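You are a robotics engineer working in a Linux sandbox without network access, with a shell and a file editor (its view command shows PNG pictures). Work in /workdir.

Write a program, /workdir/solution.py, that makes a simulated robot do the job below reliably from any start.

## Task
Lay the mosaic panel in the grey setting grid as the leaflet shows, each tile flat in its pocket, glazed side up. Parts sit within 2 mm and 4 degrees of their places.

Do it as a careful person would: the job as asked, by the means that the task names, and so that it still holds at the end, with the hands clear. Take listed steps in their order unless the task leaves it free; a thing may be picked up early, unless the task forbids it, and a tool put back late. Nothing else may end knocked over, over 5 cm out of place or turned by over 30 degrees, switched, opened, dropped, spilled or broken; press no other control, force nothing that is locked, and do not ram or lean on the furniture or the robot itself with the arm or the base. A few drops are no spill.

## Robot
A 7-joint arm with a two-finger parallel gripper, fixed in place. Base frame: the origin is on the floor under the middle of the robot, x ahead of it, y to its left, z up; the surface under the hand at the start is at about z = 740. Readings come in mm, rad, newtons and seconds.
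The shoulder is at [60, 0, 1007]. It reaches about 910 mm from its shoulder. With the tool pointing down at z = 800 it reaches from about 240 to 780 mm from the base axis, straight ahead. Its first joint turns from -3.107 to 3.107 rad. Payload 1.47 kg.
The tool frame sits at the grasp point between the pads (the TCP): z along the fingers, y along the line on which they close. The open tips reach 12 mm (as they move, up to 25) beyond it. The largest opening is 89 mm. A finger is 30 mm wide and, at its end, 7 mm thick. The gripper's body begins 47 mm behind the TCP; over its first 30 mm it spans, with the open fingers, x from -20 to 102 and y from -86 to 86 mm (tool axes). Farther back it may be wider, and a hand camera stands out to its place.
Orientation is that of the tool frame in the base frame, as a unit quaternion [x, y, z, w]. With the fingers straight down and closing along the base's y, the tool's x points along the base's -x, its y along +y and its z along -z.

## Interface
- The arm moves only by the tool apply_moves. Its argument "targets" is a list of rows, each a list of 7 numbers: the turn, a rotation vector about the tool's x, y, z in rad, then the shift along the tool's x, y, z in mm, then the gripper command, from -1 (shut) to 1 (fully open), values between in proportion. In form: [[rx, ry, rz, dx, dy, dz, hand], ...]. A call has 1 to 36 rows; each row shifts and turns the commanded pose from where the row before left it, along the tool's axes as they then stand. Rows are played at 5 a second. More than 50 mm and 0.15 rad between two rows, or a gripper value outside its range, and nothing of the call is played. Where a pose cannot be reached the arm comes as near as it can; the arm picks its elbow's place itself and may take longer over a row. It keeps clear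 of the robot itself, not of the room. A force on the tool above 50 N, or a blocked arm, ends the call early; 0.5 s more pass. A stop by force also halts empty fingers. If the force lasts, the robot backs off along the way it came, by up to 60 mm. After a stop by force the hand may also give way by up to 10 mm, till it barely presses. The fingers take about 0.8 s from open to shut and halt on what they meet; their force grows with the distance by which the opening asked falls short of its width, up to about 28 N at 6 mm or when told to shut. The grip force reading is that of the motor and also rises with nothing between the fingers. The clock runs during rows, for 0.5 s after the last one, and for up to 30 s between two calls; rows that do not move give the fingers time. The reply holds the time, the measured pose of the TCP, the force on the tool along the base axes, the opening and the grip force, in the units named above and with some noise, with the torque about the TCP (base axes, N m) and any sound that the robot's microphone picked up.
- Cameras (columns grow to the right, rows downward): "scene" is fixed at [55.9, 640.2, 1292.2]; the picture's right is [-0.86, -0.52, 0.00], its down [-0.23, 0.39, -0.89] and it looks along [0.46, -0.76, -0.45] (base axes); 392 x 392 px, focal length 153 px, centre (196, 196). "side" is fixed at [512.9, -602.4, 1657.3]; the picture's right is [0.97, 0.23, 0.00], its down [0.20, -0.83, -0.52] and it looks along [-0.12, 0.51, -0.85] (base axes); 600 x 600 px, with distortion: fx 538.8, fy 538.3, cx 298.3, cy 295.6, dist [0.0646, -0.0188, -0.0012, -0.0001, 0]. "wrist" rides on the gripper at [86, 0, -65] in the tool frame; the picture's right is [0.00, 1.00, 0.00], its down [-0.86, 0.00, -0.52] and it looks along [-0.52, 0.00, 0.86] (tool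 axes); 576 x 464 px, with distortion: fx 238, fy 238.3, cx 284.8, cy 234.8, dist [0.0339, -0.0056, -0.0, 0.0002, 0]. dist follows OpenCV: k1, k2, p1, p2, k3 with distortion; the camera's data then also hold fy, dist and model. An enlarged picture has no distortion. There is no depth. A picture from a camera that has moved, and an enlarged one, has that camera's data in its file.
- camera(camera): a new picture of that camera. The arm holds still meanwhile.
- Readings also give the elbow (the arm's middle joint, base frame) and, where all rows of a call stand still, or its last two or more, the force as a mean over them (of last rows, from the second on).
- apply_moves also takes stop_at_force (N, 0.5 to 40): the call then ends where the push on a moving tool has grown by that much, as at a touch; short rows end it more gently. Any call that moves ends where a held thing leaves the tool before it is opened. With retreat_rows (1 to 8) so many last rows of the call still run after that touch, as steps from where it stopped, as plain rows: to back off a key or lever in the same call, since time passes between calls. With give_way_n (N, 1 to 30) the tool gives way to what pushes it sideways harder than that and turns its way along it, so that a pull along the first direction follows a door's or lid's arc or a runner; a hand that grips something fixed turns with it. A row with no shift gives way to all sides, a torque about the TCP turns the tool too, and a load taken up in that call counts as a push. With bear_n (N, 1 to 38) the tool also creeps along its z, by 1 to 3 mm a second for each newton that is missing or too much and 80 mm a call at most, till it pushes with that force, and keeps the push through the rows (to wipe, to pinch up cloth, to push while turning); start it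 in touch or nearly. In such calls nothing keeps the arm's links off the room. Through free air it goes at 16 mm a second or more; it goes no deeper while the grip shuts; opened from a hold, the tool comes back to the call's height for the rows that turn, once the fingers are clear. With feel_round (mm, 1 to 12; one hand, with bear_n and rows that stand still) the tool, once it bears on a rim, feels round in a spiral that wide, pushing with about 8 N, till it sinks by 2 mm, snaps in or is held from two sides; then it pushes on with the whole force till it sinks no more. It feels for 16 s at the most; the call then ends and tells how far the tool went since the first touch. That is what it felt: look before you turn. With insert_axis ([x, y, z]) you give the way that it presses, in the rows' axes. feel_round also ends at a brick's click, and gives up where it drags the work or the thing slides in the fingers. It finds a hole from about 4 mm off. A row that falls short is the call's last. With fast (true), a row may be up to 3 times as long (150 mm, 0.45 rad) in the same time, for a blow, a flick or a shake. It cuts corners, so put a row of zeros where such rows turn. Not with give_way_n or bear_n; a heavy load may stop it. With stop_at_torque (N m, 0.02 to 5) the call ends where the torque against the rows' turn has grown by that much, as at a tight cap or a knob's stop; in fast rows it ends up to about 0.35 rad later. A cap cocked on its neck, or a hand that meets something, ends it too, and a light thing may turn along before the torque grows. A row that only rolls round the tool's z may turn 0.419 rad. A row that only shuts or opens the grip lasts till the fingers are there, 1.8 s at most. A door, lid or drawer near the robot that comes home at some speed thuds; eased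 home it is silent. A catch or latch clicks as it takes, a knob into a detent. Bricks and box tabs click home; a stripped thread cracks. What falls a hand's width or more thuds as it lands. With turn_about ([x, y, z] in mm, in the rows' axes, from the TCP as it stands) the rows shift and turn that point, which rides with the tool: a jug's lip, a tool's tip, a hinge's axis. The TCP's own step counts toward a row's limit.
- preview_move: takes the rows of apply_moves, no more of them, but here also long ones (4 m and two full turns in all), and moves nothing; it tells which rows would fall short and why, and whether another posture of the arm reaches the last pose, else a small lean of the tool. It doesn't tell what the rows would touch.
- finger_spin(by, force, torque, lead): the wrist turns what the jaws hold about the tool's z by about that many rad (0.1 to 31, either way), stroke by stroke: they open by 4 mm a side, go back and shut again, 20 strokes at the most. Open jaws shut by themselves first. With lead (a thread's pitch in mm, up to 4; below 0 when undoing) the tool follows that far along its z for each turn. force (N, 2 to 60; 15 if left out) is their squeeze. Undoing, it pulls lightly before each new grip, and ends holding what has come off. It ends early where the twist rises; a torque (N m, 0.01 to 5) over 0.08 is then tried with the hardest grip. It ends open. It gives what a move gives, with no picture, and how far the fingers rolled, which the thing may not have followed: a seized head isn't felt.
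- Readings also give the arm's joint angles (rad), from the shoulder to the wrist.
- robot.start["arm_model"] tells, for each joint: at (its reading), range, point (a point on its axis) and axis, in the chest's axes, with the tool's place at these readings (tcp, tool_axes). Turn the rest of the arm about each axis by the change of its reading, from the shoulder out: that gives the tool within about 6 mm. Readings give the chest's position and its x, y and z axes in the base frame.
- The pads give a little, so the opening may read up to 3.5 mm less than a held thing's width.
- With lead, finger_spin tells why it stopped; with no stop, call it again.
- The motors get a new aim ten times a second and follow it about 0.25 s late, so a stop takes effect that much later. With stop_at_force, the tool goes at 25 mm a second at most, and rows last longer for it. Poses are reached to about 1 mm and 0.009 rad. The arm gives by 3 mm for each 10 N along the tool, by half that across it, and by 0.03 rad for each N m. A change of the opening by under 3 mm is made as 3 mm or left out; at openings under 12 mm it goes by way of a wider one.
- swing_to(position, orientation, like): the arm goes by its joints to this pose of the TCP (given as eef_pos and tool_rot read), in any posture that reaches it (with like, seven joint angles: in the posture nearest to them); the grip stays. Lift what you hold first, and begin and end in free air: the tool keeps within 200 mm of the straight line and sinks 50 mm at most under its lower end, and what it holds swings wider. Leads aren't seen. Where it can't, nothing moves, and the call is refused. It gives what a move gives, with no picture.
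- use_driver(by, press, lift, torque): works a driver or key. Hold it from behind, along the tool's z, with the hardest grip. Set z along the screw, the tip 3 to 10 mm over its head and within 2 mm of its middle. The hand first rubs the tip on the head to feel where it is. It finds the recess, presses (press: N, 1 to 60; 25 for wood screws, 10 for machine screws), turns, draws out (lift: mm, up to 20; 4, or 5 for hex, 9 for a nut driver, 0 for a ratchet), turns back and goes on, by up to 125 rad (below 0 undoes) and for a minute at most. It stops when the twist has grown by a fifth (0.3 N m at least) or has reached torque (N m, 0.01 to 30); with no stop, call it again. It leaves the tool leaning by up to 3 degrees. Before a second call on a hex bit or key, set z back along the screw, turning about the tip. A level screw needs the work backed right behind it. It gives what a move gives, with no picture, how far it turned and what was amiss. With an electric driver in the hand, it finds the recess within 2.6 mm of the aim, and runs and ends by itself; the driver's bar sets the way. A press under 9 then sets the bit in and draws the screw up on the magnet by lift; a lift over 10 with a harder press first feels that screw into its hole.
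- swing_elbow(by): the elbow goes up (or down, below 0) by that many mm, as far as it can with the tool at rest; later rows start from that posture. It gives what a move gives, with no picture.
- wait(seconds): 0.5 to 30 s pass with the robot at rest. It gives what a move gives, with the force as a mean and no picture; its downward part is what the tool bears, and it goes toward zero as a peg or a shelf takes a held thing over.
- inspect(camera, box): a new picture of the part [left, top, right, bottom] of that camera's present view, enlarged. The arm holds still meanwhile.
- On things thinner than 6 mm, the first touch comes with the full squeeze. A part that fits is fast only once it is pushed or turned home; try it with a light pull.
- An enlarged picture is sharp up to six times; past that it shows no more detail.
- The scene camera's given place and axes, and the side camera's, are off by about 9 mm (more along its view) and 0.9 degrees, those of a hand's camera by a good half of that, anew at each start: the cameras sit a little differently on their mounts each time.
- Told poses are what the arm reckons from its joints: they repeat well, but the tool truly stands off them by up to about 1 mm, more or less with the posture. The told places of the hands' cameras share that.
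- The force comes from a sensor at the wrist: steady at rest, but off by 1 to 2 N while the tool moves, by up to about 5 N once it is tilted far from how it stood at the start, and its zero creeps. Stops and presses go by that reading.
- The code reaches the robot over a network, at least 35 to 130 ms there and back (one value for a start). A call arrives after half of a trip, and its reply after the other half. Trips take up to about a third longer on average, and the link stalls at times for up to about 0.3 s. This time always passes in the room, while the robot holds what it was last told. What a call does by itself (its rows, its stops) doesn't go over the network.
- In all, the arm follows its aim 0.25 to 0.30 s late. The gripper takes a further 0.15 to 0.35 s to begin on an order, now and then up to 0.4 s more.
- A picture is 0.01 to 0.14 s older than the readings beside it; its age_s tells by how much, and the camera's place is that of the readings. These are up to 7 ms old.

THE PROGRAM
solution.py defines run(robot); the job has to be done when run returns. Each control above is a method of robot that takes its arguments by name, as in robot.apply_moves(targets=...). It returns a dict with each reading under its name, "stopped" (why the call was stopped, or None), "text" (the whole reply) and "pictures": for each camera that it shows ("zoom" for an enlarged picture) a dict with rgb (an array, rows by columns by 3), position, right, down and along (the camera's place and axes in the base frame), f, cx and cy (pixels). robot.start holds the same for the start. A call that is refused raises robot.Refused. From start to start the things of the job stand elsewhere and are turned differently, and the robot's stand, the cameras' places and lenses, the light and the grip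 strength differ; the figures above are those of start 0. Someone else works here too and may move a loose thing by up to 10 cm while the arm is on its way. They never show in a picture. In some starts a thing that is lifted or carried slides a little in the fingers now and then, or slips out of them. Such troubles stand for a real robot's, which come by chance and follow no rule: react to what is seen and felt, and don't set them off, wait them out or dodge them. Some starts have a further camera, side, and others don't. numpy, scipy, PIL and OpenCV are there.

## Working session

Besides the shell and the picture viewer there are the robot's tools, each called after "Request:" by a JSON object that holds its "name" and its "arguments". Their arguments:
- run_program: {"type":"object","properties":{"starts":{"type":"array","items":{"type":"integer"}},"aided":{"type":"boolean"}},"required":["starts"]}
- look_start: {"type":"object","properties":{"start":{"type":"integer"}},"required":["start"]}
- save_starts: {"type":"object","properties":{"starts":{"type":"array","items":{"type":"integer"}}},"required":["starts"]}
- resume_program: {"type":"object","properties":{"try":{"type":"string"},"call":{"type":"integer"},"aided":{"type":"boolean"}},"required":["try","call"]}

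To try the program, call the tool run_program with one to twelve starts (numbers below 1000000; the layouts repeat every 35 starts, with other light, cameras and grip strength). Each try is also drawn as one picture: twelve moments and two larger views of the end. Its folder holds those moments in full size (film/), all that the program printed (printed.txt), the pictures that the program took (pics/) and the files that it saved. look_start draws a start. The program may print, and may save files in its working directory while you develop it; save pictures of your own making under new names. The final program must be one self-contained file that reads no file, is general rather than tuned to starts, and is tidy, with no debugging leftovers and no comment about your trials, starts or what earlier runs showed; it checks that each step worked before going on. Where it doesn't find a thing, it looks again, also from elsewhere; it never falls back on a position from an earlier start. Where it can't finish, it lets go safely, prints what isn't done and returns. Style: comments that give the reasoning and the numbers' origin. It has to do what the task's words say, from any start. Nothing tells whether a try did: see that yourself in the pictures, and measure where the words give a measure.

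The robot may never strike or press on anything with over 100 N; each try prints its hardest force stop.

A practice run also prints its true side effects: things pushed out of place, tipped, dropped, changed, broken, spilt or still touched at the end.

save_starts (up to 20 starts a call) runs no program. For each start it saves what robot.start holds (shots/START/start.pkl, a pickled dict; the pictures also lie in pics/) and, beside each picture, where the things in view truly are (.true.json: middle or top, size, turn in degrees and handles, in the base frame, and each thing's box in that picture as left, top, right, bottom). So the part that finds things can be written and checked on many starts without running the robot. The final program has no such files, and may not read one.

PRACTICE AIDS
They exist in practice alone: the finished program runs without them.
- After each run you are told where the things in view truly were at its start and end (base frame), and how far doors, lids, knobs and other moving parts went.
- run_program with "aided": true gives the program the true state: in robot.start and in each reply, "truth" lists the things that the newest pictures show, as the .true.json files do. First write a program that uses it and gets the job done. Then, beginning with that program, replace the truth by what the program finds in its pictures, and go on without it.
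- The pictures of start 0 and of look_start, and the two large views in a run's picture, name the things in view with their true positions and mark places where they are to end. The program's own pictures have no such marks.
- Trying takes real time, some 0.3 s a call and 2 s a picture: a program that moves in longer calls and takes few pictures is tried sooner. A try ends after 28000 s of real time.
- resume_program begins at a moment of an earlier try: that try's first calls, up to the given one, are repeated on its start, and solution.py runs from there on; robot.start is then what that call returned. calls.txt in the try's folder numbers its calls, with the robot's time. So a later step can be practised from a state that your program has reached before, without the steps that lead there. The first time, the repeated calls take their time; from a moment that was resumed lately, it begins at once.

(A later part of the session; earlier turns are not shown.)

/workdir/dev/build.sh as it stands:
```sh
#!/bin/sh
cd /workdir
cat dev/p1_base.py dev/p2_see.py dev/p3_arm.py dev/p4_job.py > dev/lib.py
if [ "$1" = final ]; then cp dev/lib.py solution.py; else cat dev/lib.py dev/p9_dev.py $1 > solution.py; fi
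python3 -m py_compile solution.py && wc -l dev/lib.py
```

```bash
cd /workdir && cat dev/p3_arm.py dev/p9_dev.py
```

```text
# ------------------------------------------------------------------ moving the arm

def plan_error(points, wanted):
    return float(np.linalg.norm((points - wanted)[:, :2], axis=1).max())


class Arm:
    """Moves the tool through poses and keeps the newest readings."""

    def __init__(self, robot):
        self.robot, self.mount = robot, np.zeros(6)
        self.note(robot.start)
        self.opening = self.width       # as last asked for

    def note(self, reply, goal=None):
        self.p = np.array(reply["eef_pos"], float)
        self.R = Rotation.from_quat(reply["tool_rot"]).as_matrix()
        self.pose = Pose.of(self.p, self.R)
        self.elbow, self.force = np.array(reply["elbow"], float), np.linalg.norm(reply["ft_force"])
        self.width, self.stopped = reply["width"], reply.get("stopped")
        self.arrived = goal is not None and not self.stopped and np.linalg.norm(self.p - goal.p) < 4
        # Rows count from the commanded pose, round which the true one scatters by about
        # 0.6 mm: trusting a reading by half follows drift without chasing the scatter.
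        self.aim = self.p, self.R
        if self.arrived:
            turn = Rotation.from_matrix(self.R @ goal.axes.T).as_rotvec()
            self.aim = goal.p + (self.p - goal.p) / 2, rot(turn / 2) @ goal.axes

    def grip(self):
        return float(np.clip(2 * self.opening / FULL_OPENING - 1, -1, 1))

    def rows(self, poses):
        p, R = self.aim
        rows = []
        for pose in poses:
            turn = Rotation.from_matrix(R.T @ pose.axes).as_rotvec()
            rows.append([*map(float, turn), *map(float, R.T @ (pose.p - p)), self.grip()])
            p, R = pose.p, pose.axes
        return rows

    def go(self, *way, stride=40.0, **options):
        """Straight lines through the poses; tells whether the last was reached."""
        poses = Pose.of(*self.aim).through(way, stride)
        for first in range(0, len(poses), 36):
            part = poses[first:first + 36]
            self.note(self.robot.apply_moves(targets=self.rows(part), **options), part[-1])
            if not self.arrived:
                break
        return self.arrived

    def can_go(self, *way):
        poses = Pose.of(*self.aim).through(way, 40.0)
        poses = poses[::-math.ceil(len(poses) / 36)][::-1]      # a preview takes longer rows
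        return not self.robot.preview_move(targets=self.rows(poses)).get("would fall short")

    def raise_elbow(self):
        """Undoes the elbow's sideways drift, which would use up the last joint's range."""
        wrist = self.p - WRIST_BACK * self.R[:, 2]
        if abs((self.elbow - SHOULDER) @ heading(azimuth(wrist) + math.pi / 2)) > 70:
            try:
                self.note(self.robot.swing_elbow(by=300), Pose.of(*self.aim))
            except self.robot.Refused:
                pass

    def swing(self, pose):
        """By the joints, into the elbow-up posture that has the last joint mid-range."""
        try:
            reply = self.robot.swing_to(
                position=[float(v) for v in pose.p],
                orientation=[float(v) for v in Rotation.from_matrix(pose.axes).as_quat()],
                like=[azimuth(pose.p), -0.2, 0.0, 1.7, 0.0, 1.3, -pose.roll])
        except self.robot.Refused:
            return False
        self.note(reply, pose)
        return self.arrived

    def settle(self, pose, points):
        """Lands on a pose again and again, till these points of the tool are within 0.5 mm.

        The motors ignore corrections under a millimetre, so each landing starts with a hop.
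        """
        for attempt in range(8):
            if not self.arrived or self.force > BUMP_FORCE:
                break
            error = plan_error(points @ self.R.T + self.p, points @ pose.axes.T + pose.p)
            if max(error, 0.7 * abs(self.p[2] - pose.p[2])) < 0.5 + 0.06 * attempt:
                return True
            hop = pose.at(pose.p[2] + 3)
            self.go(hop, hop, pose)
        return False

    def open_to(self, opening):
        self.opening = opening
        self.note(self.robot.apply_moves(targets=[[0.0] * 6 + [self.grip()]]), Pose.of(*self.aim))

    def rub(self, start, *way):
        """Sets the shut fingers on a top at about the first pose and draws them along, bearing 5 N.

        Tells whether they met a top.
        """
        self.opening = 0.0
        z = start.p[2]
        if self.go(start.at(z + 14), stride=10.0):
            self.go(start.at(z - 7), stride=1.2, stop_at_force=TOUCH_FORCE)
        if not self.stopped or self.p[2] > z + 10:
            return False
        down = [float(v) for v in self.R.T @ -UP]
        self.go(*(pose.at(self.p[2]) for pose in way), stride=6.0, bear_n=5, insert_axis=down)
        return True

    def fingers(self):
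        """The fingers as blocks that thicken toward the hand, for what they hide in a picture."""
        tip, inner = tip_length(self.width), self.width / 2
        return [Box(self.p + self.R @ (0, side * (inner + thick / 2 + 0.3), tip - start - length / 2), self.R,
                    (FINGER_HALF_WIDTH + 1, thick / 2, length / 2 + 0.5))
                for side in (-1, 1) for start, length, thick in ((0, 13, 9), (13, 35, 18), (48, 40, 40))]

    def look(self, box=None):
        """A wrist picture, or an enlarged part of one."""
        if box is None:
            picture = self.robot.camera(camera="wrist")["pictures"]["wrist"]
        else:
            picture = self.robot.inspect(camera="wrist", box=list(box))["pictures"]["zoom"]
        return View(picture, self.mount, self.fingers())


# ================= development logging (not part of the final program)
import time as _time
_log = open("log.txt", "w")
_state = {"pic": 0, "t": 0.0, "n": 0}
def _f(x):
    if isinstance(x, Pose): return "P(%.1f %.1f %.1f y%.3f l%.3f)" % (*x.p, x.yaw, x.lean)
    if isinstance(x, Tile): return "T(%s %.0fx%.0f %.1f %.1f %.1f y%.3f t%.3f)" % (x.colour, *x.size, *x.p, x.yaw, x.tilt)
    if isinstance(x, Box): return "B(%.2f %.2f %.2f y%.4f)" % (*x.p, x.yaw)
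    if isinstance(x, Grasp): return "G(%s %.0f/%.0f open %.0f)" % (_f(x.pose), x.along, x.across, x.opening)
    if isinstance(x, Board): return "Board(%.0f %.0f y%.3f)" % (*x.foot[:2], math.atan2(x.R[1, 0], x.R[0, 0]))
    if isinstance(x, View): return "V%d" % x.number
    if isinstance(x, np.ndarray): return "[" + " ".join("%.2f" % v for v in x.ravel()[:9]) + "]"
    if isinstance(x, (list, tuple)): return "(" + ", ".join(_f(v) for v in x) + ")"
    if isinstance(x, float): return "%.2f" % x
    return str(x)
_depth = [0]
def log(*a):
    _log.write("%6.1f #%d " % (_state["t"], _state["n"]) + " " * _depth[0] + " ".join(_f(x) for x in a) + "\n"); _log.flush()
def _trace(cls, name, before=True):
    f = getattr(cls, name)
    def g(self, *a, **k):
        if before: log(">", name, *a)
        _depth[0] += 1
        try: r = f(self, *a, **k)
        finally: _depth[0] -= 1
        log("<", name, *(() if before else a), "=", r); return r
    setattr(cls, name, g)
for _n in ("lay", "pick", "place", "slide", "survey", "nudge", "recover", "check_panel", "seat", "put_aside", "turn_over"):
    if hasattr(Job, _n): _trace(Job, _n)
for _n in ("plan_slide", "inspect"):
    if hasattr(Job, _n): _trace(Job, _n, False)
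_trace(Arm, "rub")
_note = Arm.note
def _note2(self, reply, goal=None):
    _note(self, reply, goal); _state["t"] = reply["t"]
    log(". at", self.pose, "err", (self.p - goal.p) if goal else "", "w", self.width, "F", np.array(reply["ft_force"]), "elb %.0f" % reply["elbow"][2],
        "q7 %.2f" % reply["joint angles"][6], "" if self.arrived else "NOT-ARRIVED", "STOP " + str(self.stopped) if self.stopped else "")
Arm.note = _note2
_travel = Job.travel
def _travel2(self, goal, *a, **k):
    r = _travel(self, goal, *a, **k)
    if not r: log("TRAVEL-FAILED", goal)
    return r
Job.travel = _travel2
_can = Arm.can_go
def _can2(self, *way):
    r = _can(self, *way)
    if not r: log("CANNOT", way)
    return r
Arm.can_go = _can2
_vi = View.__init__
def _vi2(self, picture, *a):
    _vi(self, picture, *a); _state["pic"] += 1; self.number = _state["pic"]; self.rgb = np.asarray(picture["rgb"]); log("picture", self)
View.__init__ = _vi2
def _draw(im, v, t, col=(255, 0, 0), edges=((1, 3), (3, 7), (7, 5), (5, 1))):
    c = np.clip(v.project(t.corners()), -3000, 3000)
    for i, j in edges: cv2.line(im, tuple((c[i] * 16).astype(int)), tuple((c[j] * 16).astype(int)), col, 1, cv2.LINE_AA, 4)
def _save(v, im, tag):
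    cv2.putText(im, "V%d %s" % (v.number, tag), (4, 16), 0, 0.5, (255, 0, 255), 1)
    cv2.imwrite("ov_%03d_%s.jpg" % (v.number, tag), im[:, :, ::-1])
_inside = [False]
_ft = find_tiles
def find_tiles(view, *a):
    _inside[0] = True; r = _ft(view, *a); _inside[0] = False
    im = view.rgb.copy()
    for t in r:
        _draw(im, view, t); cv2.putText(im, str(t.colour)[:5], tuple(view.project(t.p).astype(int)), 0, 0.4, (255, 0, 255))
    _save(view, im, "find"); log("tiles", view, len(r), [t for t in r if gap(t.p, view.p) < 130]); return r
_fit = fit_tile
def fit_tile(views, guess, *a, **k):
    t, share = _fit(views, guess, *a, **k)
    if not _inside[0]:
        log("fit", views, t, "share", share, "d", guess.local(t.p), "r", Rotation.from_matrix(guess.R.T @ t.R).as_rotvec() * 100)
        for v in views:
            im = getattr(v, "im", v.rgb.copy()); v.im = im; _draw(im, v, t); _save(v, im, "fit")
    return t, share
_fs = find_stray
def find_stray(view, *a):
    r = _fs(view, *a); log("STRAY", view, r)
    im = view.rgb.copy()
    if r: _draw(im, view, r)
    _save(view, im, "stray"); return r
_rg = refit_grid
def refit_grid(view, grid, blocks):
    g = _rg(view, grid, blocks); here = at_height(view.p, grid.p[2])
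    log("refit", len(rib_marks(view, grid, 1.6, blocks)), g.world(grid.local(here)) - here, "yaw %.1f" % (1e3 * (g.yaw - grid.yaw))); return g
_cal = calibrate
def calibrate(views, grid):
    r = _cal(views, grid); log("calibrate", r and (r[0] * [1, 1, 1, 1e3, 1e3, 1e3], r[1])); return r
_fb = find_board
def find_board(*a):
    r = _fb(*a); log("board", r); return r
_sv = Job.survey
def _sv2(self, *a, **k):
    _sv(self, *a, **k); log("SURVEYED", len(self.loose), "lacking", dict(self.lacking()), self.loose)
Job.survey = _sv2
class _Counting:
    def __init__(self, robot): self._r = robot
    def __getattr__(self, name):
        f = getattr(self._r, name)
        if name in ("start", "Refused"): return f
        def g(**k):
            _state["n"] += 1
            if _state["t"] > 1000: raise Trouble("dev time limit")
            return f(**k)
        return g
_run = run
def run(robot):
    t0 = _time.time(); _run(_Counting(robot)); log("END real %.0f s" % (_time.time() - t0))
```

```bash
cd /workdir && cat dev/p4_job.py
```

```text
# ------------------------------------------------------------------ the job

# A way to take a tile: the pose, the tile's extent along the tool's x and between
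# the fingers, and how far these stand open beforehand.
Grasp = namedtuple("Grasp", "pose along across opening")

# Parts of the wrist picture that hold the ribs in view, a held tile, and a tile just let go.
RIB_BOX, HELD_BOX, LAID_BOX = (170, 90, 400, 275), (130, 135, 440, 395), (130, 90, 440, 340)

HIGH_Z = 1060.0     # the whole hand passes over the leaflet's top at 1008
# Where the table is surveyed from, as (right, ahead of the grid, turn, lean).  The first
# three look away from the robot, where the glaze glares least; the rest see past the
# leaflet's ends and from other sides.
LOOKOUTS = ((-260, -110, 0.0, 0.7), (0, -60, 0.0, 0.55), (260, -110, 0.0, 0.7),
            (380, 90, 0.0, 0.6), (330, -60, -1.4, 0.4), (0, -60, -1.4, 0.4),
            (0, -60, 1.4, 0.4), (-330, -60, 1.4, 0.4), (-380, 90, 0.0, 0.6))


class Job:
    def __init__(self, robot):
        self.arm = Arm(robot)
        self.grid = self.board = self.neutral = None
        self.loose = []         # tiles on the table
        self.laid = {}          # pocket: the tile seated in it
        self.table = []         # points known to lie on the table

    # -------------------------------------------------------------- getting about

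    def room(self, poses, opening):
        """The hand's least distance from the leaflet, or -1 where the arm is too short."""
        if not all(pose.within_arm_length() for pose in poses):
            return -1.0
        if self.board is None:
            return math.inf
        return min(self.board.hand_clearance(pose, opening) for pose in poses)

    def travel(self, goal, opening=None, stride=40.0):
        """Through free air to a pose, if need be by way of the space in front of the leaflet."""
        self.arm.raise_elbow()
        arm, start = self.arm, self.arm.pose
        opening = arm.opening if opening is None else opening
        ways = [[goal]]
        if self.board is not None:
            leave, enter = self.board.in_front(start), self.board.in_front(goal)
            ways += [[leave, goal], [enter, goal], [leave, enter, goal],
                     [leave, leave.drawn_in(), enter.drawn_in(), enter, goal]]
        widest = max(opening, arm.opening)
        wanted = min(15.0, self.room([start, goal], widest) - 2)
        for way in ways:
            if self.room(start.through(way, 15.0), widest) >= max(wanted, 0) and arm.can_go(*way):
                arm.opening = opening
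                return arm.go(*way, stride=stride)
        return False

    def rise(self, z=LOOK_Z):
        return self.arm.go(self.arm.pose.at(max(z, self.arm.p[2])))

    def over_grid(self, right, ahead, z, turn=0.0, lean=0.0):
        """A pose above the grid; with no turn the camera is on the far side."""
        return Pose(at_height(self.grid.world((right, ahead, 0)), z), self.grid.yaw + math.pi / 2 + turn, lean)

    def look_down_on(self, point, turn):
        """Brings the camera 230 above a point, or as near as may be, with the fingers out of its way."""
        yaw = azimuth(point) + turn
        pose = Pose(at_height(point - 63 * heading(yaw), 900.0), yaw).drawn_in()
        if self.room([pose], FULL_OPENING) < 30:
            pose = self.board.in_front(pose)
        beyond = (point - pose.p) @ heading(yaw) - 63
        return self.travel(pose._replace(lean=min(0.3 + math.atan2(beyond, 230), 0.9)), FULL_OPENING)

    # -------------------------------------------------------------- learning the table

    def find_grid(self):
        arm = self.arm
        self.rise(HIGH_Z + 70)
        # The work is somewhere ahead, and on the side where the hand starts.
        bearing = azimuth(arm.p) / 2
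        for swing in (0.0, 0.5, -0.5, 1.0, -1.0, 1.6, -1.6):
            if arm.swing(Pose(at_height(SHOULDER + 480 * heading(bearing + swing), HIGH_Z + 70),
                              bearing + swing, 0.35)):
                found = find_plate(arm.look())
                if found:
                    self.grid, self.neutral = found
                    return
        raise Trouble("the setting grid wasn't found")

    def find_leaflet(self):
        views = []
        for right in (0, -200, 200):
            if self.travel(self.over_grid(right, 0, HIGH_Z, lean=0.4)):
                views.append(self.arm.look())
                self.board = find_board(views, self.grid, self.neutral)
                if self.board:
                    return views
        raise Trouble("the leaflet wasn't found, so the hand can't be kept clear of it")

    def calibrate_camera(self):
        """Turning the hand parts the mount's shift from the grid's place; height shows its tilt."""
        for shift in (0, 26, -26):
            views = []
            for turn, height, ahead in ((0, 100, -20), (1.57, 100, -20), (1.57, 50, -40),
                                        (-1.57, 50, 30), (-1.57, 100, -20)):
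                if self.travel(self.over_grid(shift, ahead, TOP_Z + height, turn), FULL_OPENING):
                    views.append(self.arm.look(RIB_BOX))
            found = calibrate(views, self.grid) if len(views) > 3 else None
            if found:
                self.arm.mount, self.grid = found
                return
        raise Trouble("the grid's ribs weren't made out")

    def observe(self):
        """Takes a picture and brings the list of loose tiles up to date with it."""
        view = self.arm.look()
        for new in find_tiles(view, self.grid, self.board, self.neutral, self.loose):
            covered = [tile for tile in self.loose if tile.clearance(new) < -4]
            same = [tile for tile in covered if tile.size == new.size and gap(tile.p, new.p) < 12]
            if same:
                same[0].p, same[0].R = new.p, new.R
                if new.shade < same[0].shade:
                    same[0].colour, same[0].shade = new.colour, new.shade
                new = same[0]
            self.loose = [tile for tile in self.loose if tile not in covered] + [new]
            new.seen_in = view
            if new.colour:
                self.table += list(new.corners()[:, :2])
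        self.loose = [tile for tile in self.loose
                      if tile.seen_in is view or not looks_bare(view, tile, self.neutral)]
        return view

    def confirm(self, tile):
        """Whether the tile is still there, seen from here or from higher up; forgets it if not."""
        if self.observe() is tile.seen_in:
            return True
        if self.look_down_on(tile.p, 0.0) and self.observe() is tile.seen_in:
            return True
        self.loose = self.others(tile)
        return False

    def others(self, tile):
        return [other for other in self.loose if other is not tile]

    def lacking(self):
        """Kinds of tile of which fewer are known than there are pockets left for."""
        wanted = Counter(pocket.kind for pocket in POCKETS if pocket not in self.laid)
        return wanted - Counter(tile.kind for tile in self.loose)

    def survey(self, least=1):
        for number, (right, ahead, turn, lean) in enumerate(LOOKOUTS):
            if number >= least and not self.lacking():
                return
            if self.travel(self.over_grid(right, ahead, HIGH_Z, turn, lean), FULL_OPENING):
                self.observe()

    def on_table(self, points):
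        """The table is convex, so it holds all that lies between the things seen on it."""
        hull = cv2.convexHull(np.array(self.table, np.float32))
        return all(cv2.pointPolygonTest(hull, (float(p[0]), float(p[1])), True) > 3 for p in points)

    # -------------------------------------------------------------- taking a tile

    def plan_grasp(self, tile, others, bite=GRIP_DEPTH, spare=0.0):
        """The best grasp whose tips get so far down the tile's sides, with so much room to spare."""
        near = [(box, box.top) for box in (*others, *self.laid.values()) if box.distance(tile.p) < 70]
        near.append((self.grid, TOP_Z + RIB_HEIGHT))
        options = []
        for quarter in range(4):
            along, across = tile.size[::-1] if quarter % 2 else tile.size
            yaw = tile.yaw + quarter * math.pi / 2
            # Off the middle, the pads must still span the tile's centre of weight.
            for shift, margin in itertools.product((0, 6, -6, 11, -11), (6.0, 4.0, 2.5)):
                pose = Pose(tile.p + shift * heading(yaw), yaw)
                if (across + 2 * margin < FULL_OPENING and abs(pose.roll) < MAX_ROLL
                        and NEAREST_REACH + spare < gap(pose.p, SHOULDER) < UPRIGHT_REACH - 3 * spare):
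                    cost = 6 - margin + abs(shift) / 4 + abs(pose.roll) + 2 * (across > along)
                    options.append((cost, Grasp(pose, along, across, across + 2 * margin)))
        for _, grasp in sorted(options, key=lambda option: option[0]):
            # What the fingers sweep, and 2 mm more for the errors of the picture and the arm.
            pose, sweep = grasp.pose, (grasp.opening - grasp.across) / 2 + FINGER_THICK
            aside = heading(pose.yaw + math.pi / 2)
            jaws = [Box(pose.p + side * aside * (grasp.across + sweep) / 2, rot_z(pose.yaw),
                        (FINGER_HALF_WIDTH, sweep / 2, 0)) for side in (-1, 1)]
            floor = max((top for box, top in near if min(jaw.clearance(box) for jaw in jaws) < 2 + spare),
                        default=TABLE_Z)
            lower_side = tile.top - abs(tile.R[:, 2] @ aside) * grasp.across / 2
            if lower_side - floor - 1 >= bite:
                pose = pose.at(max(tile.top - GRIP_DEPTH, floor + 1) + tip_length(grasp.across))
                if self.room([pose, pose.at(LOOK_Z)], grasp.opening) > 10 + 2 * spare:
                    return grasp._replace(pose=pose)
        return None

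    def plan_slide(self, tile):
        """Poses of the shut fingers that slide the tile to the nearest place where it can be taken."""
        others, places = self.others(tile), []
        from_plate = min(3.0, self.grid.clearance(tile) - 0.5)
        from_board = min(10.0, self.board.distance(tile.outline()).min() - 0.5)
        for bearing in np.arange(24) * math.pi / 12:
            cost = 0.0
            for distance in range(8, 280, 8):
                moved = tile.placed(tile.p + distance * heading(bearing))
                if (self.grid.clearance(moved) < from_plate or not self.on_table([moved.p])
                        or self.board.distance(moved.outline()).min() < from_board):
                    break
                # Other tiles would only be pushed along, but might jam against the plate.
                cost += 8 + 100 * sum(other.clearance(moved) < 2 for other in others if gap(other.p, moved.p) < 110)
                if self.plan_grasp(moved, others, spare=5.0):
                    places.append((cost, moved.p))
                    break
        for _, place in sorted(places, key=lambda entry: entry[0]):
            # Leaning outward gains reach; the least lean still lifts all but one edge over the ribs.
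            for lean, roll in itertools.product((0.25, 0.6, 0.8, 0.9, -0.25), (0, 0.4, -0.4, 0.8, -0.8, 1.5, -1.5)):
                start, end = (Pose.touching(at_height(p, TOP_Z), azimuth(tile.p) + roll, lean)
                              for p in (tile.p, place))
                way = [start, end, end.at(LOOK_Z)]
                if (min(gap(start.p, SHOULDER), gap(end.p, SHOULDER)) > NEAREST_REACH + 120 * max(lean, 0)
                        and self.room(start.at(LOOK_Z).through(way, 30.0), 40.0) > 10):
                    return start, end
        return None

    def slide(self, tile):
        """Slides a tile clear: the rubber pads drag on it harder than the table does."""
        arm, was, plan = self.arm, tile.p, self.plan_slide(tile)
        if plan is None:
            return False
        start, end = plan
        if not (self.travel(start.at(LOOK_Z), 40.0) and self.confirm(tile)) or gap(tile.p, was) > 4:
            return False
        if gap(arm.p, start.p) > 5 and not self.travel(start.at(LOOK_Z), 40.0):
            return False
        touched = arm.rub(start, end)
        if touched:
            tile.p = tile.p + at_height(arm.p - start.p, 0)
        self.rise()
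        return touched

    def holds(self, width):
        return width - 3.5 < self.arm.width < width + 1.5       # the pads give by up to 3.5

    def grip(self, grasp, height):
        """From above a grasp: down, shut and up to this height; tells whether the tile came along."""
        arm = self.arm
        arm.opening = grasp.opening
        if arm.go(grasp.pose.at(grasp.pose.p[2] + GRIP_DEPTH + 10), stride=15.0):
            arm.go(grasp.pose, stride=5.0, stop_at_force=BUMP_FORCE)
        # Stopped a little short, the tips stand on whatever is beside the tile.
        if np.linalg.norm(arm.p - grasp.pose.p) < 4:
            arm.open_to(0.0)
            self.gripped_at = arm.pose
            if self.holds(grasp.across) and arm.go(arm.pose.at(height), stride=15.0) and self.holds(grasp.across):
                return True
            arm.open_to(grasp.opening)
        self.rise()
        return False

    def pick(self, tile, grasp):
        """Looks at the tile from close by and lifts it; gives it as held, in the tool's frame."""
        arm = self.arm
        if not (self.travel(grasp.pose.at(LOOK_Z), grasp.opening) and self.confirm(tile)):
            return None
        grasp = self.plan_grasp(tile, self.others(tile))
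        if grasp is None:
            return None
        if gap(grasp.pose.p, arm.p) > 15 or abs(wrap(grasp.pose.yaw - arm.pose.yaw)) > 0.3:
            if not self.travel(grasp.pose.at(LOOK_Z), grasp.opening):
                return None
        if not self.grip(grasp, CARRY_Z):
            return None
        self.loose.remove(tile)
        middle = (tile.p - self.gripped_at.p) @ self.gripped_at.axes * (1, 0, 1)        # the pads centre it
        return Tile(tile.colour, (grasp.along, grasp.across), middle, HAND_DOWN)

    # -------------------------------------------------------------- laying a tile

    def release_pose(self, held, target):
        """The pose that has the held tile level over its pocket, as low as the fingertips allow."""
        poses = []
        for quarter in range(4):
            if held.size == (target.size[::-1] if quarter % 2 else target.size):
                level = Pose.of(target.p, rot_z(target.yaw + quarter * math.pi / 2) @ held.R.T)
                pose = level._replace(p=target.p - level.axes @ held.p)
                # The tips stay 0.8 over the laid tiles, the tile 1 over the pocket's floor.
                tips = pose.fingertip(held.size[1])[2]
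                poses.append(pose.at(pose.p[2] + max(target.top + 0.8 - tips, 1.0)))
        poses = [pose for pose in poses if abs(pose.roll) < MAX_ROLL]
        return min(poses, key=lambda pose: abs(pose.roll - self.arm.pose.roll)
                   + 10 * (self.room([pose, pose.at(LOOK_Z)], held.size[1] + 5) < 10))

    def check_hold(self, view, held):
        """The held tile in the tool's frame: as it was, unless the view shows that it has slid."""
        arm = self.arm
        guess = held.placed(arm.p + arm.R @ held.p, arm.R @ held.R)
        tile, share = fit_tile([view], guess, {}, (0.5, 0.3, 0.2, 0.003, 0.003, 0.003))
        # The pads fix all but a slide along and down them and a tilt between them.
        free, free_share = fit_tile([view], guess, {0: (10, 0.5), 2: (6, 0.5), 4: (0.2, 0.02)},
                                    (4, 0.3, 2.0, 0.003, 0.03, 0.003))
        if share < 0.85 and free_share > share + 0.08:
            tile = free
        return held.placed((tile.p - arm.p) @ arm.R, arm.R.T @ tile.R)

    def place(self, pocket, held):
        """Carries the tile to its pocket and lets it go there; False if it didn't get there."""
        arm, width = self.arm, held.size[1]
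        pose = self.release_pose(held, pocket.tile(self.grid))
        if not self.travel(pose.at(CARRY_Z), stride=30.0):
            return False
        arm.go(pose, stride=5.0, stop_at_force=BUMP_FORCE)
        for attempt in range(4):
            if not self.holds(width):
                return False
            view = arm.look(HELD_BOX)
            held = self.check_hold(view, held)
            tile = held.placed(arm.p + arm.R @ held.p, arm.R @ held.R)
            pose = self.release_pose(held, pocket.tile(refit_grid(view, self.grid, [tile, *self.laid.values()])))
            near = arm.arrived and np.linalg.norm(pose.p - arm.p) < 2.5
            if not near:
                clear = max(arm.p[2], pose.p[2]) + 4
                arm.go(arm.pose.at(clear), pose.at(clear), pose.at(clear))
                arm.go(pose, stride=2.0, stop_at_force=BUMP_FORCE)
            if arm.settle(pose, held.corners()) and near:
                break
        if not self.holds(width):
            return False
        # Barely open, the pads guide the tile down to the ribs; opened wide they would let it veer.
        arm.open_to(width + 1.2)
        arm.open_to(width + 5)
        self.rise(LOOK_Z - 5)
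        return True

    def inspect(self, pocket, views):
        """The tile in or on this pocket as the views show it (or None), and whether it is seated."""
        target = pocket.tile(self.grid)
        others = [tile for other, tile in self.laid.items() if other is not pocket]
        tile, share = fit_tile(views, target, {0: (5, 0.5), 1: (5, 0.5), 5: (0.09, 0.03)},
                               (3, 3, 1.5, 0.05, 0.05, 0.04), others, sunk=True)
        glazed = any(read_glaze(view, tile, self.neutral)[0] for view in views)
        if share < 0.7:
            return None, False
        # On a rib a tile stands 2.2 higher in its middle and at least 1.3 to one side.
        return tile, np.linalg.norm(target.local(tile.p)) < 1.7 and tile.tilt < 0.04

    def nudge(self, pocket, tile):
        """Rubs a tile that rests on a rib toward its pocket, into which it then drops."""
        target = pocket.tile(self.grid)
        yaw = self.arm.pose.yaw + wrap(tile.yaw - self.arm.pose.yaw, tile.symmetry)
        if abs(wrap(yaw - azimuth(tile.p))) > MAX_ROLL:
            yaw += math.pi
        start = Pose.touching(tile.p + UP * THICK / 2, yaw, 0.0)
        way = at_height(target.p - tile.p, 0)
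        way *= 1 + 1.5 / max(np.linalg.norm(way), 0.5)      # the arm lags by about 1.5 under the drag
        if self.travel(start.at(LOOK_Z - 5)):
            self.arm.rub(start, Pose(start.p + way, yaw + wrap(target.yaw - tile.yaw, tile.symmetry)))
            self.rise(LOOK_Z - 25)
            self.arm.opening = target.size[1] + 15
            self.rise(LOOK_Z - 5)

    # -------------------------------------------------------------- after a slip

    def put_aside(self, grasp):
        """Sets the held tile down on the nearest free spot of the table."""
        arm = self.arm
        spots = plan_points(at_height(self.grid.p, TABLE_Z + THICK / 2), self.grid.yaw,
                            np.arange(-400, 401, 20), np.arange(-160, 161, 20)).reshape(-1, 3)
        for room, spot, roll in itertools.product((22, 12), sorted(spots, key=lambda p: gap(p, arm.p)), (0, 1.57)):
            pose = Pose(spot + UP * (THICK / 2 - GRIP_DEPTH + tip_length(grasp.across)),
                        self.grid.yaw + math.pi / 2 + math.copysign(roll, arm.pose.roll))
            tile = Tile(None, (grasp.along, grasp.across), spot, rot_z(pose.yaw))
            if (all(box.distance(spot) > room and tile.clearance(box) > room for box in (self.grid, *self.loose))
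                    and self.on_table(tile.corners()) and self.room([pose], grasp.opening) > 20
                    and NEAREST_REACH + 30 < gap(spot, SHOULDER) < UPRIGHT_REACH - 30):
                if self.travel(pose.at(arm.p[2]), stride=30.0):
                    arm.go(pose.at(pose.p[2] - 2), stride=4.0, stop_at_force=TOUCH_FORCE + 1)
                break
        arm.open_to(grasp.across + 8)
        self.rise()

    def recover(self, pocket):
        """Sees to the pocket's tile, last known below the hand, till it is seated or flat on the table."""
        arm, place = self.arm, self.arm.p
        for attempt in range(9):
            self.rise()
            if not self.look_down_on(place, (1.5, -1.5, 0.0)[attempt % 3]):
                continue
            view = self.observe()
            if pocket.kind not in self.lacking():
                return
            tile = find_stray(view, pocket.kind, place, [*self.loose, *self.laid.values()], self.neutral)
            if tile is None:
                continue
            place, target = tile.p, pocket.tile(self.grid)
            at_pocket = gap(tile.p, target.p) < 8 and abs(wrap(tile.yaw - target.yaw, tile.symmetry)) < 0.15
            grasp = next(filter(None, (self.plan_grasp(tile, self.loose, bite) for bite in (8, 5, 2))), None)
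            if at_pocket or grasp is None:
                self.nudge(pocket, tile)
                if at_pocket and self.seat(pocket):
                    return
            elif self.travel(grasp.pose.at(LOOK_Z), grasp.opening) and self.grip(grasp, CARRY_Z + 12):
                self.put_aside(grasp)
                place = arm.p
        raise Trouble("a tile slipped from the fingers and couldn't be retrieved")

    def seat(self, pocket):
        """Looks at the tile just let go, and nudges it if need be; tells whether it is seated."""
        for attempt in range(4):
            tile, seated = self.inspect(pocket, [self.arm.look(LAID_BOX)])
            if seated:
                self.laid[pocket] = pocket.tile(self.grid)
            if seated or tile is None or attempt == 3:
                return seated
            self.nudge(pocket, tile)

    def lay(self, pocket):
        for attempt in range(12):
            tiles = [tile for tile in self.loose if tile.kind == pocket.kind]
            if not tiles:
                self.survey()
                if pocket.kind not in [tile.kind for tile in self.loose]:
                    raise Trouble("no tile")
                continue
            # A tile that can be taken as it lies goes first: that makes room for the others.
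            grasps = {tile: self.plan_grasp(tile, self.others(tile)) for tile in tiles}
            tile = min(tiles, key=lambda t: (t.setbacks + 1.5 * (grasps[t] is None), gap(t.p, self.arm.p)))
            if grasps[tile] is None:
                tile.setbacks += not self.slide(tile)
                continue
            held = self.pick(tile, grasps[tile])
            if held is None:
                tile.setbacks += 1
                continue
            if not (self.place(pocket, held) and self.seat(pocket)):
                if self.holds(held.size[1]) and self.arm.opening == 0:
                    self.rise(CARRY_Z + 12)
                    self.put_aside(Grasp(None, *held.size, held.size[1] + 8))
                self.recover(pocket)
            if pocket in self.laid:
                return
        raise Trouble("too many attempts")

    def work(self):
        self.find_grid()
        views = self.find_leaflet()
        self.calibrate_camera()
        for view in views:
            view.set_mount(self.arm.mount)
        self.board = find_board(views, self.grid, self.neutral) or self.board
        self.table += list(self.grid.corners()[:, :2]) + list(self.board.corners()[:, :2])
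        self.survey(least=3)
        for pocket in POCKETS:
            self.lay(pocket)
        for turn in (1.57, -1.57):
            self.travel(self.over_grid(63 * np.sign(turn), 0, 900, turn, lean=0.3), FULL_OPENING)
            view = self.arm.look((130, 10, 440, 330))
            for pocket in POCKETS:
                self.inspect(pocket, [view])


def run(robot):
    job = Job(robot)
    try:
        job.work()
    except Trouble as trouble:
        print("Stopped:", trouble)
    print("laid", len(job.laid))
```

```bash
cd /workdir && dev/build.sh
```

```text
1374 dev/lib.py
```

Request:
{"name": "run_program", "arguments": {"starts": [0,3,11,23,27,31]}}

```text
start 0: the program ran to its end; ended at 456 s after 417 calls; force stops 0; side effects: none; picture: runs/011_start0/film.png
truly, at the start (base frame, mm): green border strip middle [573.0, -402.0, 746.0], turned -84.0 degrees; white half tile middle [352.0, -181.0, 746.0], turned -108.0 degrees; green border strip middle [321.0, 109.0, 746.0], turned 123.0 degrees; yellow half tile middle [613.0, -310.0, 746.0], turned -162.0 degrees; white square tile middle [369.0, 215.0, 746.0], turned 77.0 degrees; grey half tile middle [417.0, -473.0, 746.0], turned 0.0 degrees; blue half tile middle [380.0, 309.0, 746.0], turned 93.0 degrees; grey half tile middle [590.0, -41.0, 746.0], turned -35.0 degrees; blue square tile middle [407.0, -253.0, 746.0], turned 10.0 degrees; yellow square tile middle [475.0, -180.0, 746.0], turned -94.0 degrees; yellow square tile middle [620.0, 376.0, 746.0], turned 104.0 degrees; blue square tile middle [616.0, 65.0, 746.0], turned -49.0 degrees; grey half tile middle [493.0, 284.0, 746.0], turned -34.0 degrees; blue half tile middle [471.0, 212.0, 746.0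], turned 81.0 degrees; grey half tile middle [472.0, 449.0, 746.0], turned -77.0 degrees; white square tile middle [334.0, -52.0, 746.0], turned -102.0 degrees
truly, at the end (base frame, mm): green border strip middle [400.0, -78.0, 758.0], turned -90.0 degrees; white half tile middle [399.0, 0.0, 758.0], turned -90.0 degrees; green border strip middle [400.0, 78.0, 758.0], turned 90.0 degrees; yellow half tile middle [439.0, -117.0, 758.0], turned 180.0 degrees; white square tile middle [491.0, 78.0, 758.0], turned 90.0 degrees; grey half tile middle [426.0, -26.0, 758.0], turned 90.0 degrees; blue half tile middle [426.0, 26.0, 758.0], turned 89.0 degrees; grey half tile middle [504.0, 25.0, 758.0], turned -90.0 degrees; blue square tile middle [439.0, 104.0, 758.0], turned 90.0 degrees; yellow square tile middle [465.0, 26.0, 758.0], turned -90.0 degrees; yellow square tile middle [465.0, -26.0, 758.0], turned 90.0 degrees; blue square tile middle [490.0, -104.0, 758.0], turned -90.0 degrees; grey half tile middle [491.0, -65.0, 758.0], turned 0.0 degrees; blue half tile middle [504.0, -26.0, 758.0], turned 89.0 degrees; grey half tile middle [439.0, 65.0, 758.0], turned 180.0 degrees; white square tile middle [439.0, -78.0, 758.0], turned -90.0 degrees
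laid 20

start 3: the program ran to its end; ended at 550 s after 455 calls; force stops 0; side effects: none; picture: runs/011_start3/film.png
truly, at the start (base frame, mm): green border strip middle [275.0, -215.0, 746.0], turned -51.0 degrees; white half tile middle [411.0, -476.0, 746.0], turned -5.0 degrees; green border strip middle [463.0, 248.0, 746.0], turned -78.0 degrees; yellow half tile middle [372.0, -413.0, 746.0], turned 50.0 degrees; white square tile middle [319.0, 261.0, 746.0], turned -5.0 degrees; grey half tile middle [320.0, -340.0, 746.0], turned -93.0 degrees; blue half tile middle [542.0, 58.0, 746.0], turned 83.0 degrees; grey half tile middle [278.0, 3.0, 746.0], turned 133.0 degrees; blue square tile middle [498.0, -290.0, 746.0], turned -77.0 degrees; yellow square tile middle [376.0, -244.0, 746.0], turned -174.0 degrees; yellow square tile middle [447.0, 423.0, 746.0], turned -29.0 degrees; blue square tile middle [539.0, 317.0, 746.0], turned 86.0 degrees; grey half tile middle [283.0, 170.0, 746.0], turned -90.0 degrees; blue half tile middle [279.0, 395.0, 746.0], turned -20.0 degrees; grey half tile middle [376.0, 207.0, 746.0], turned 0.0 degrees; white square tile middle [550.0, -183.0, 746.0], turned -83.0 degrees
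truly, at the end (base frame, mm): green border strip middle [480.0, 78.0, 758.0], turned 90.0 degrees; white half tile middle [350.0, 0.0, 758.0], turned 89.0 degrees; green border strip middle [480.0, -78.0, 758.0], turned -90.0 degrees; yellow half tile middle [389.0, -117.0, 758.0], turned -180.0 degrees; white square tile middle [441.0, 78.0, 758.0], turned 0.0 degrees; grey half tile middle [389.0, 65.0, 758.0], turned 0.0 degrees; blue half tile middle [454.0, -26.0, 758.0], turned 90.0 degrees; grey half tile middle [376.0, -26.0, 758.0], turned 90.0 degrees; blue square tile middle [390.0, 104.0, 758.0], turned 0.0 degrees; yellow square tile middle [415.0, 26.0, 758.0], turned -90.0 degrees; yellow square tile middle [415.0, -26.0, 758.0], turned -90.0 degrees; blue square tile middle [441.0, -104.0, 758.0], turned 0.0 degrees; grey half tile middle [441.0, -65.0, 758.0], turned 180.0 degrees; blue half tile middle [377.0, 26.0, 758.0], turned -90.0 degrees; grey half tile middle [454.0, 26.0, 758.0], turned -89.0 degrees; white square tile middle [389.0, -78.0, 758.0], turned -90.0 degrees
laid 20

start 11: the program ran to its end; ended at 347 s after 303 calls; force stops 0; side effects: none; picture: runs/011_start11/film.png
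truly, at the start (base frame, mm): green border strip middle [507.0, -542.0, 746.0], turned 156.0 degrees; white half tile middle [510.0, -403.0, 746.0], turned 169.0 degrees; green border strip middle [589.0, -37.0, 746.0], turned 65.0 degrees; yellow half tile middle [325.0, -365.0, 746.0], turned -72.0 degrees; white square tile middle [427.0, 298.0, 746.0], turned 165.0 degrees; grey half tile middle [322.0, -283.0, 746.0], turned -4.0 degrees; blue half tile middle [286.0, 26.0, 746.0], turned 121.0 degrees; grey half tile middle [730.0, -320.0, 746.0], turned -53.0 degrees; blue square tile middle [654.0, -476.0, 746.0], turned -25.0 degrees; yellow square tile middle [353.0, -446.0, 746.0], turned 79.0 degrees; yellow square tile middle [435.0, 123.0, 746.0], turned -85.0 degrees; blue square tile middle [297.0, 275.0, 746.0], turned -6.0 degrees; grey half tile middle [248.0, -68.0, 746.0], turned -134.0 degrees; blue half tile middle [258.0, -210.0, 746.0], turned -152.0 degrees; grey half tile middle [262.0, 206.0, 746.0], turned -158.0 degrees; white square tile middle [551.0, -191.0, 746.0], turned -168.0 degrees
truly, at the end (base frame, mm): green border strip middle [507.0, -542.0, 746.0], turned 156.0 degrees; white half tile middle [510.0, -403.0, 746.0], turned 169.0 degrees; green border strip middle [480.0, -178.0, 758.0], turned 90.0 degrees; yellow half tile middle [325.0, -365.0, 746.0], turned -72.0 degrees; white square tile middle [441.0, -22.0, 758.0], turned 90.0 degrees; grey half tile middle [441.0, -165.0, 758.0], turned 0.0 degrees; blue half tile middle [454.0, -126.0, 758.0], turned 89.0 degrees; grey half tile middle [730.0, -320.0, 746.0], turned -53.0 degrees; blue square tile middle [389.0, 4.0, 758.0], turned 0.0 degrees; yellow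 square tile middle [415.0, -74.0, 758.0], turned 90.0 degrees; yellow square tile middle [415.0, -126.0, 758.0], turned -90.0 degrees; blue square tile middle [441.0, -204.0, 758.0], turned -90.0 degrees; grey half tile middle [454.0, -74.0, 758.0], turned -90.0 degrees; blue half tile middle [376.0, -74.0, 758.0], turned -90.0 degrees; grey half tile middle [389.0, -35.0, 758.0], turned -180.0 degrees; white square tile middle [559.0, -271.0, 746.0], turned -165.0 degrees
Stopped: too many attempts
laid 14

start 23: the program ran to its end; ended at 585 s after 460 calls; force stops 0; side effects: none; picture: runs/011_start23/film.png
truly, at the start (base frame, mm): green border strip middle [448.0, -301.0, 746.0], turned 82.0 degrees; white half tile middle [619.0, -302.0, 746.0], turned -167.0 degrees; green border strip middle [548.0, 95.0, 746.0], turned 165.0 degrees; yellow half tile middle [608.0, -518.0, 746.0], turned -117.0 degrees; white square tile middle [448.0, 265.0, 746.0], turned -82.0 degrees; grey half tile middle [373.0, -415.0, 746.0], turned 161.0 degrees; blue half tile middle [655.0, 147.0, 746.0], turned -86.0 degrees; grey half tile middle [344.0, -6.0, 746.0], turned -12.0 degrees; blue square tile middle [579.0, -428.0, 746.0], turned -175.0 degrees; yellow square tile middle [622.0, -209.0, 746.0], turned -65.0 degrees; yellow square tile middle [449.0, 422.0, 746.0], turned -151.0 degrees; blue square tile middle [427.0, 186.0, 746.0], turned 25.0 degrees; grey half tile middle [365.0, 226.0, 746.0], turned -86.0 degrees; blue half tile middle [823.0, 121.0, 746.0], turned 30.0 degrees; grey half tile middle [516.0, 318.0, 746.0], turned 113.0 degrees; white square tile middle [361.0, -550.0, 746.0], turned -3.0 degrees
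truly, at the end (base frame, mm): green border strip middle [530.0, -22.0, 758.0], turned 90.0 degrees; white half tile middle [400.0, -100.0, 758.0], turned -89.0 degrees; green border strip middle [400.0, -22.0, 758.0], turned 90.0 degrees; yellow half tile middle [439.0, -217.0, 758.0], turned 180.0 degrees; white square tile middle [491.0, -22.0, 758.0], turned -90.0 degrees; grey half tile middle [426.0, -127.0, 758.0], turned -90.0 degrees; blue half tile middle [504.0, -126.0, 758.0], turned -90.0 degrees; grey half tile middle [504.0, -74.0, 758.0], turned -90.0 degrees; blue square tile middle [491.0, -204.0, 758.0], turned 180.0 degrees; yellow square tile middle [465.0, -74.0, 758.0], turned -90.0 degrees; yellow square tile middle [465.0, -126.0, 758.0], turned -180.0 degrees; blue square tile middle [439.0, 4.0, 758.0], turned 0.0 degrees; grey half tile middle [490.0, -165.0, 758.0], turned -180.0 degrees; blue half tile middle [426.0, -74.0, 758.0], turned 90.0 degrees; grey half tile middle [439.0, -35.0, 758.0], turned 0.0 degrees; white square tile middle [439.0, -178.0, 758.0], turned 0.0 degrees
laid 20

start 27: the program ran to its end; ended at 451 s after 394 calls; force stops 0; side effects: none; picture: runs/011_start27/film.png
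truly, at the start (base frame, mm): green border strip middle [662.0, 223.0, 746.0], turned 95.0 degrees; white half tile middle [763.0, 105.0, 746.0], turned -152.0 degrees; green border strip middle [451.0, 667.0, 746.0], turned 47.0 degrees; yellow half tile middle [442.0, 101.0, 746.0], turned 148.0 degrees; white square tile middle [196.0, 615.0, 746.0], turned 135.0 degrees; grey half tile middle [648.0, 97.0, 746.0], turned -58.0 degrees; blue half tile middle [355.0, 146.0, 746.0], turned -87.0 degrees; grey half tile middle [803.0, 226.0, 746.0], turned 75.0 degrees; blue square tile middle [598.0, 155.0, 746.0], turned -127.0 degrees; yellow square tile middle [827.0, 161.0, 746.0], turned 43.0 degrees; yellow square tile middle [234.0, 324.0, 746.0], turned 162.0 degrees; blue square tile middle [170.0, 372.0, 746.0], turned 56.0 degrees; grey half tile middle [135.0, 657.0, 746.0], turned 148.0 degrees; blue half tile middle [299.0, 209.0, 746.0], turned -89.0 degrees; grey half tile middle [71.0, 443.0, 746.0], turned 0.0 degrees; white square tile middle [585.0, -66.0, 746.0], turned 175.0 degrees
truly, at the end (base frame, mm): green border strip middle [334.0, 303.0, 758.0], turned 135.0 degrees; white half tile middle [389.0, 248.0, 758.0], turned -45.0 degrees; green border strip middle [451.0, 667.0, 746.0], turned 47.0 degrees; yellow half tile middle [499.0, 193.0, 758.0], turned -135.0 degrees; white square tile middle [398.0, 367.0, 758.0], turned 135.0 degrees; grey half tile middle [499.0, 266.0, 758.0], turned 44.0 degrees; blue half tile middle [389.0, 285.0, 758.0], turned -45.0 degrees; grey half tile middle [425.0, 248.0, 758.0], turned 135.0 degrees; blue square tile middle [526.0, 239.0, 758.0], turned -135.0 degrees; yellow square tile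 middle [453.0, 275.0, 758.0], turned 45.0 degrees; yellow square tile middle [416.0, 312.0, 758.0], turned 135.0 degrees; blue square tile middle [343.0, 348.0, 758.0], turned 45.0 degrees; grey half tile middle [370.0, 322.0, 758.0], turned 45.0 degrees; blue half tile middle [480.0, 303.0, 758.0], turned -45.0 degrees; grey half tile middle [445.0, 339.0, 758.0], turned -45.0 degrees; white square tile middle [472.0, 220.0, 758.0], turned -135.0 degrees
Stopped: too many attempts
laid 19

start 31: the program ran to its end; ended at 523 s after 460 calls; force stops 0; side effects: none; picture: runs/011_start31/film.png
truly, at the start (base frame, mm): green border strip middle [377.0, -305.0, 746.0], turned 24.0 degrees; white half tile middle [537.0, -203.0, 746.0], turned 111.0 degrees; green border strip middle [474.0, 373.0, 746.0], turned 110.0 degrees; yellow half tile middle [635.0, -501.0, 746.0], turned 76.0 degrees; white square tile middle [552.0, -43.0, 746.0], turned -97.0 degrees; grey half tile middle [360.0, -596.0, 746.0], turned 15.0 degrees; blue half tile middle [268.0, 85.0, 746.0], turned -132.0 degrees; grey half tile middle [536.0, -125.0, 746.0], turned -99.0 degrees; blue square tile middle [525.0, -576.0, 746.0], turned -88.0 degrees; yellow square tile middle [327.0, -484.0, 746.0], turned -37.0 degrees; yellow square tile middle [351.0, 79.0, 746.0], turned 156.0 degrees; blue square tile middle [360.0, 406.0, 746.0], turned 92.0 degrees; grey half tile middle [510.0, 170.0, 746.0], turned -114.0 degrees; blue half tile middle [264.0, 193.0, 746.0], turned 171.0 degrees; grey half tile middle [288.0, -88.0, 746.0], turned 148.0 degrees; white square tile middle [283.0, -179.0, 746.0], turned 93.0 degrees
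truly, at the end (base frame, mm): green border strip middle [480.0, -22.0, 758.0], turned 90.0 degrees; white half tile middle [480.0, -100.0, 758.0], turned 90.0 degrees; green border strip middle [350.0, -178.0, 758.0], turned 90.0 degrees; yellow half tile middle [388.0, -217.0, 758.0], turned 0.0 degrees; white square tile middle [441.0, -22.0, 758.0], turned -90.0 degrees; grey half tile middle [376.0, -126.0, 758.0], turned 89.0 degrees; blue half tile middle [454.0, -126.0, 758.0], turned -90.0 degrees; grey half tile middle [454.0, -74.0, 758.0], turned -90.0 degrees; blue square tile middle [389.0, 4.0, 758.0], turned 0.0 degrees; yellow square tile middle [415.0, -126.0, 758.0], turned 0.0 degrees; yellow square tile middle [415.0, -74.0, 758.0], turned 90.0 degrees; blue square tile middle [441.0, -204.0, 758.0], turned 1.0 degrees; grey half tile middle [389.0, -35.0, 758.0], turned 180.0 degrees; blue half tile middle [378.0, -75.0, 760.0], turned 90.0 degrees; grey half tile middle [441.0, -165.0, 758.0], turned 179.0 degrees; white square tile middle [389.0, -178.0, 758.0], turned 90.0 degrees
laid 20
```

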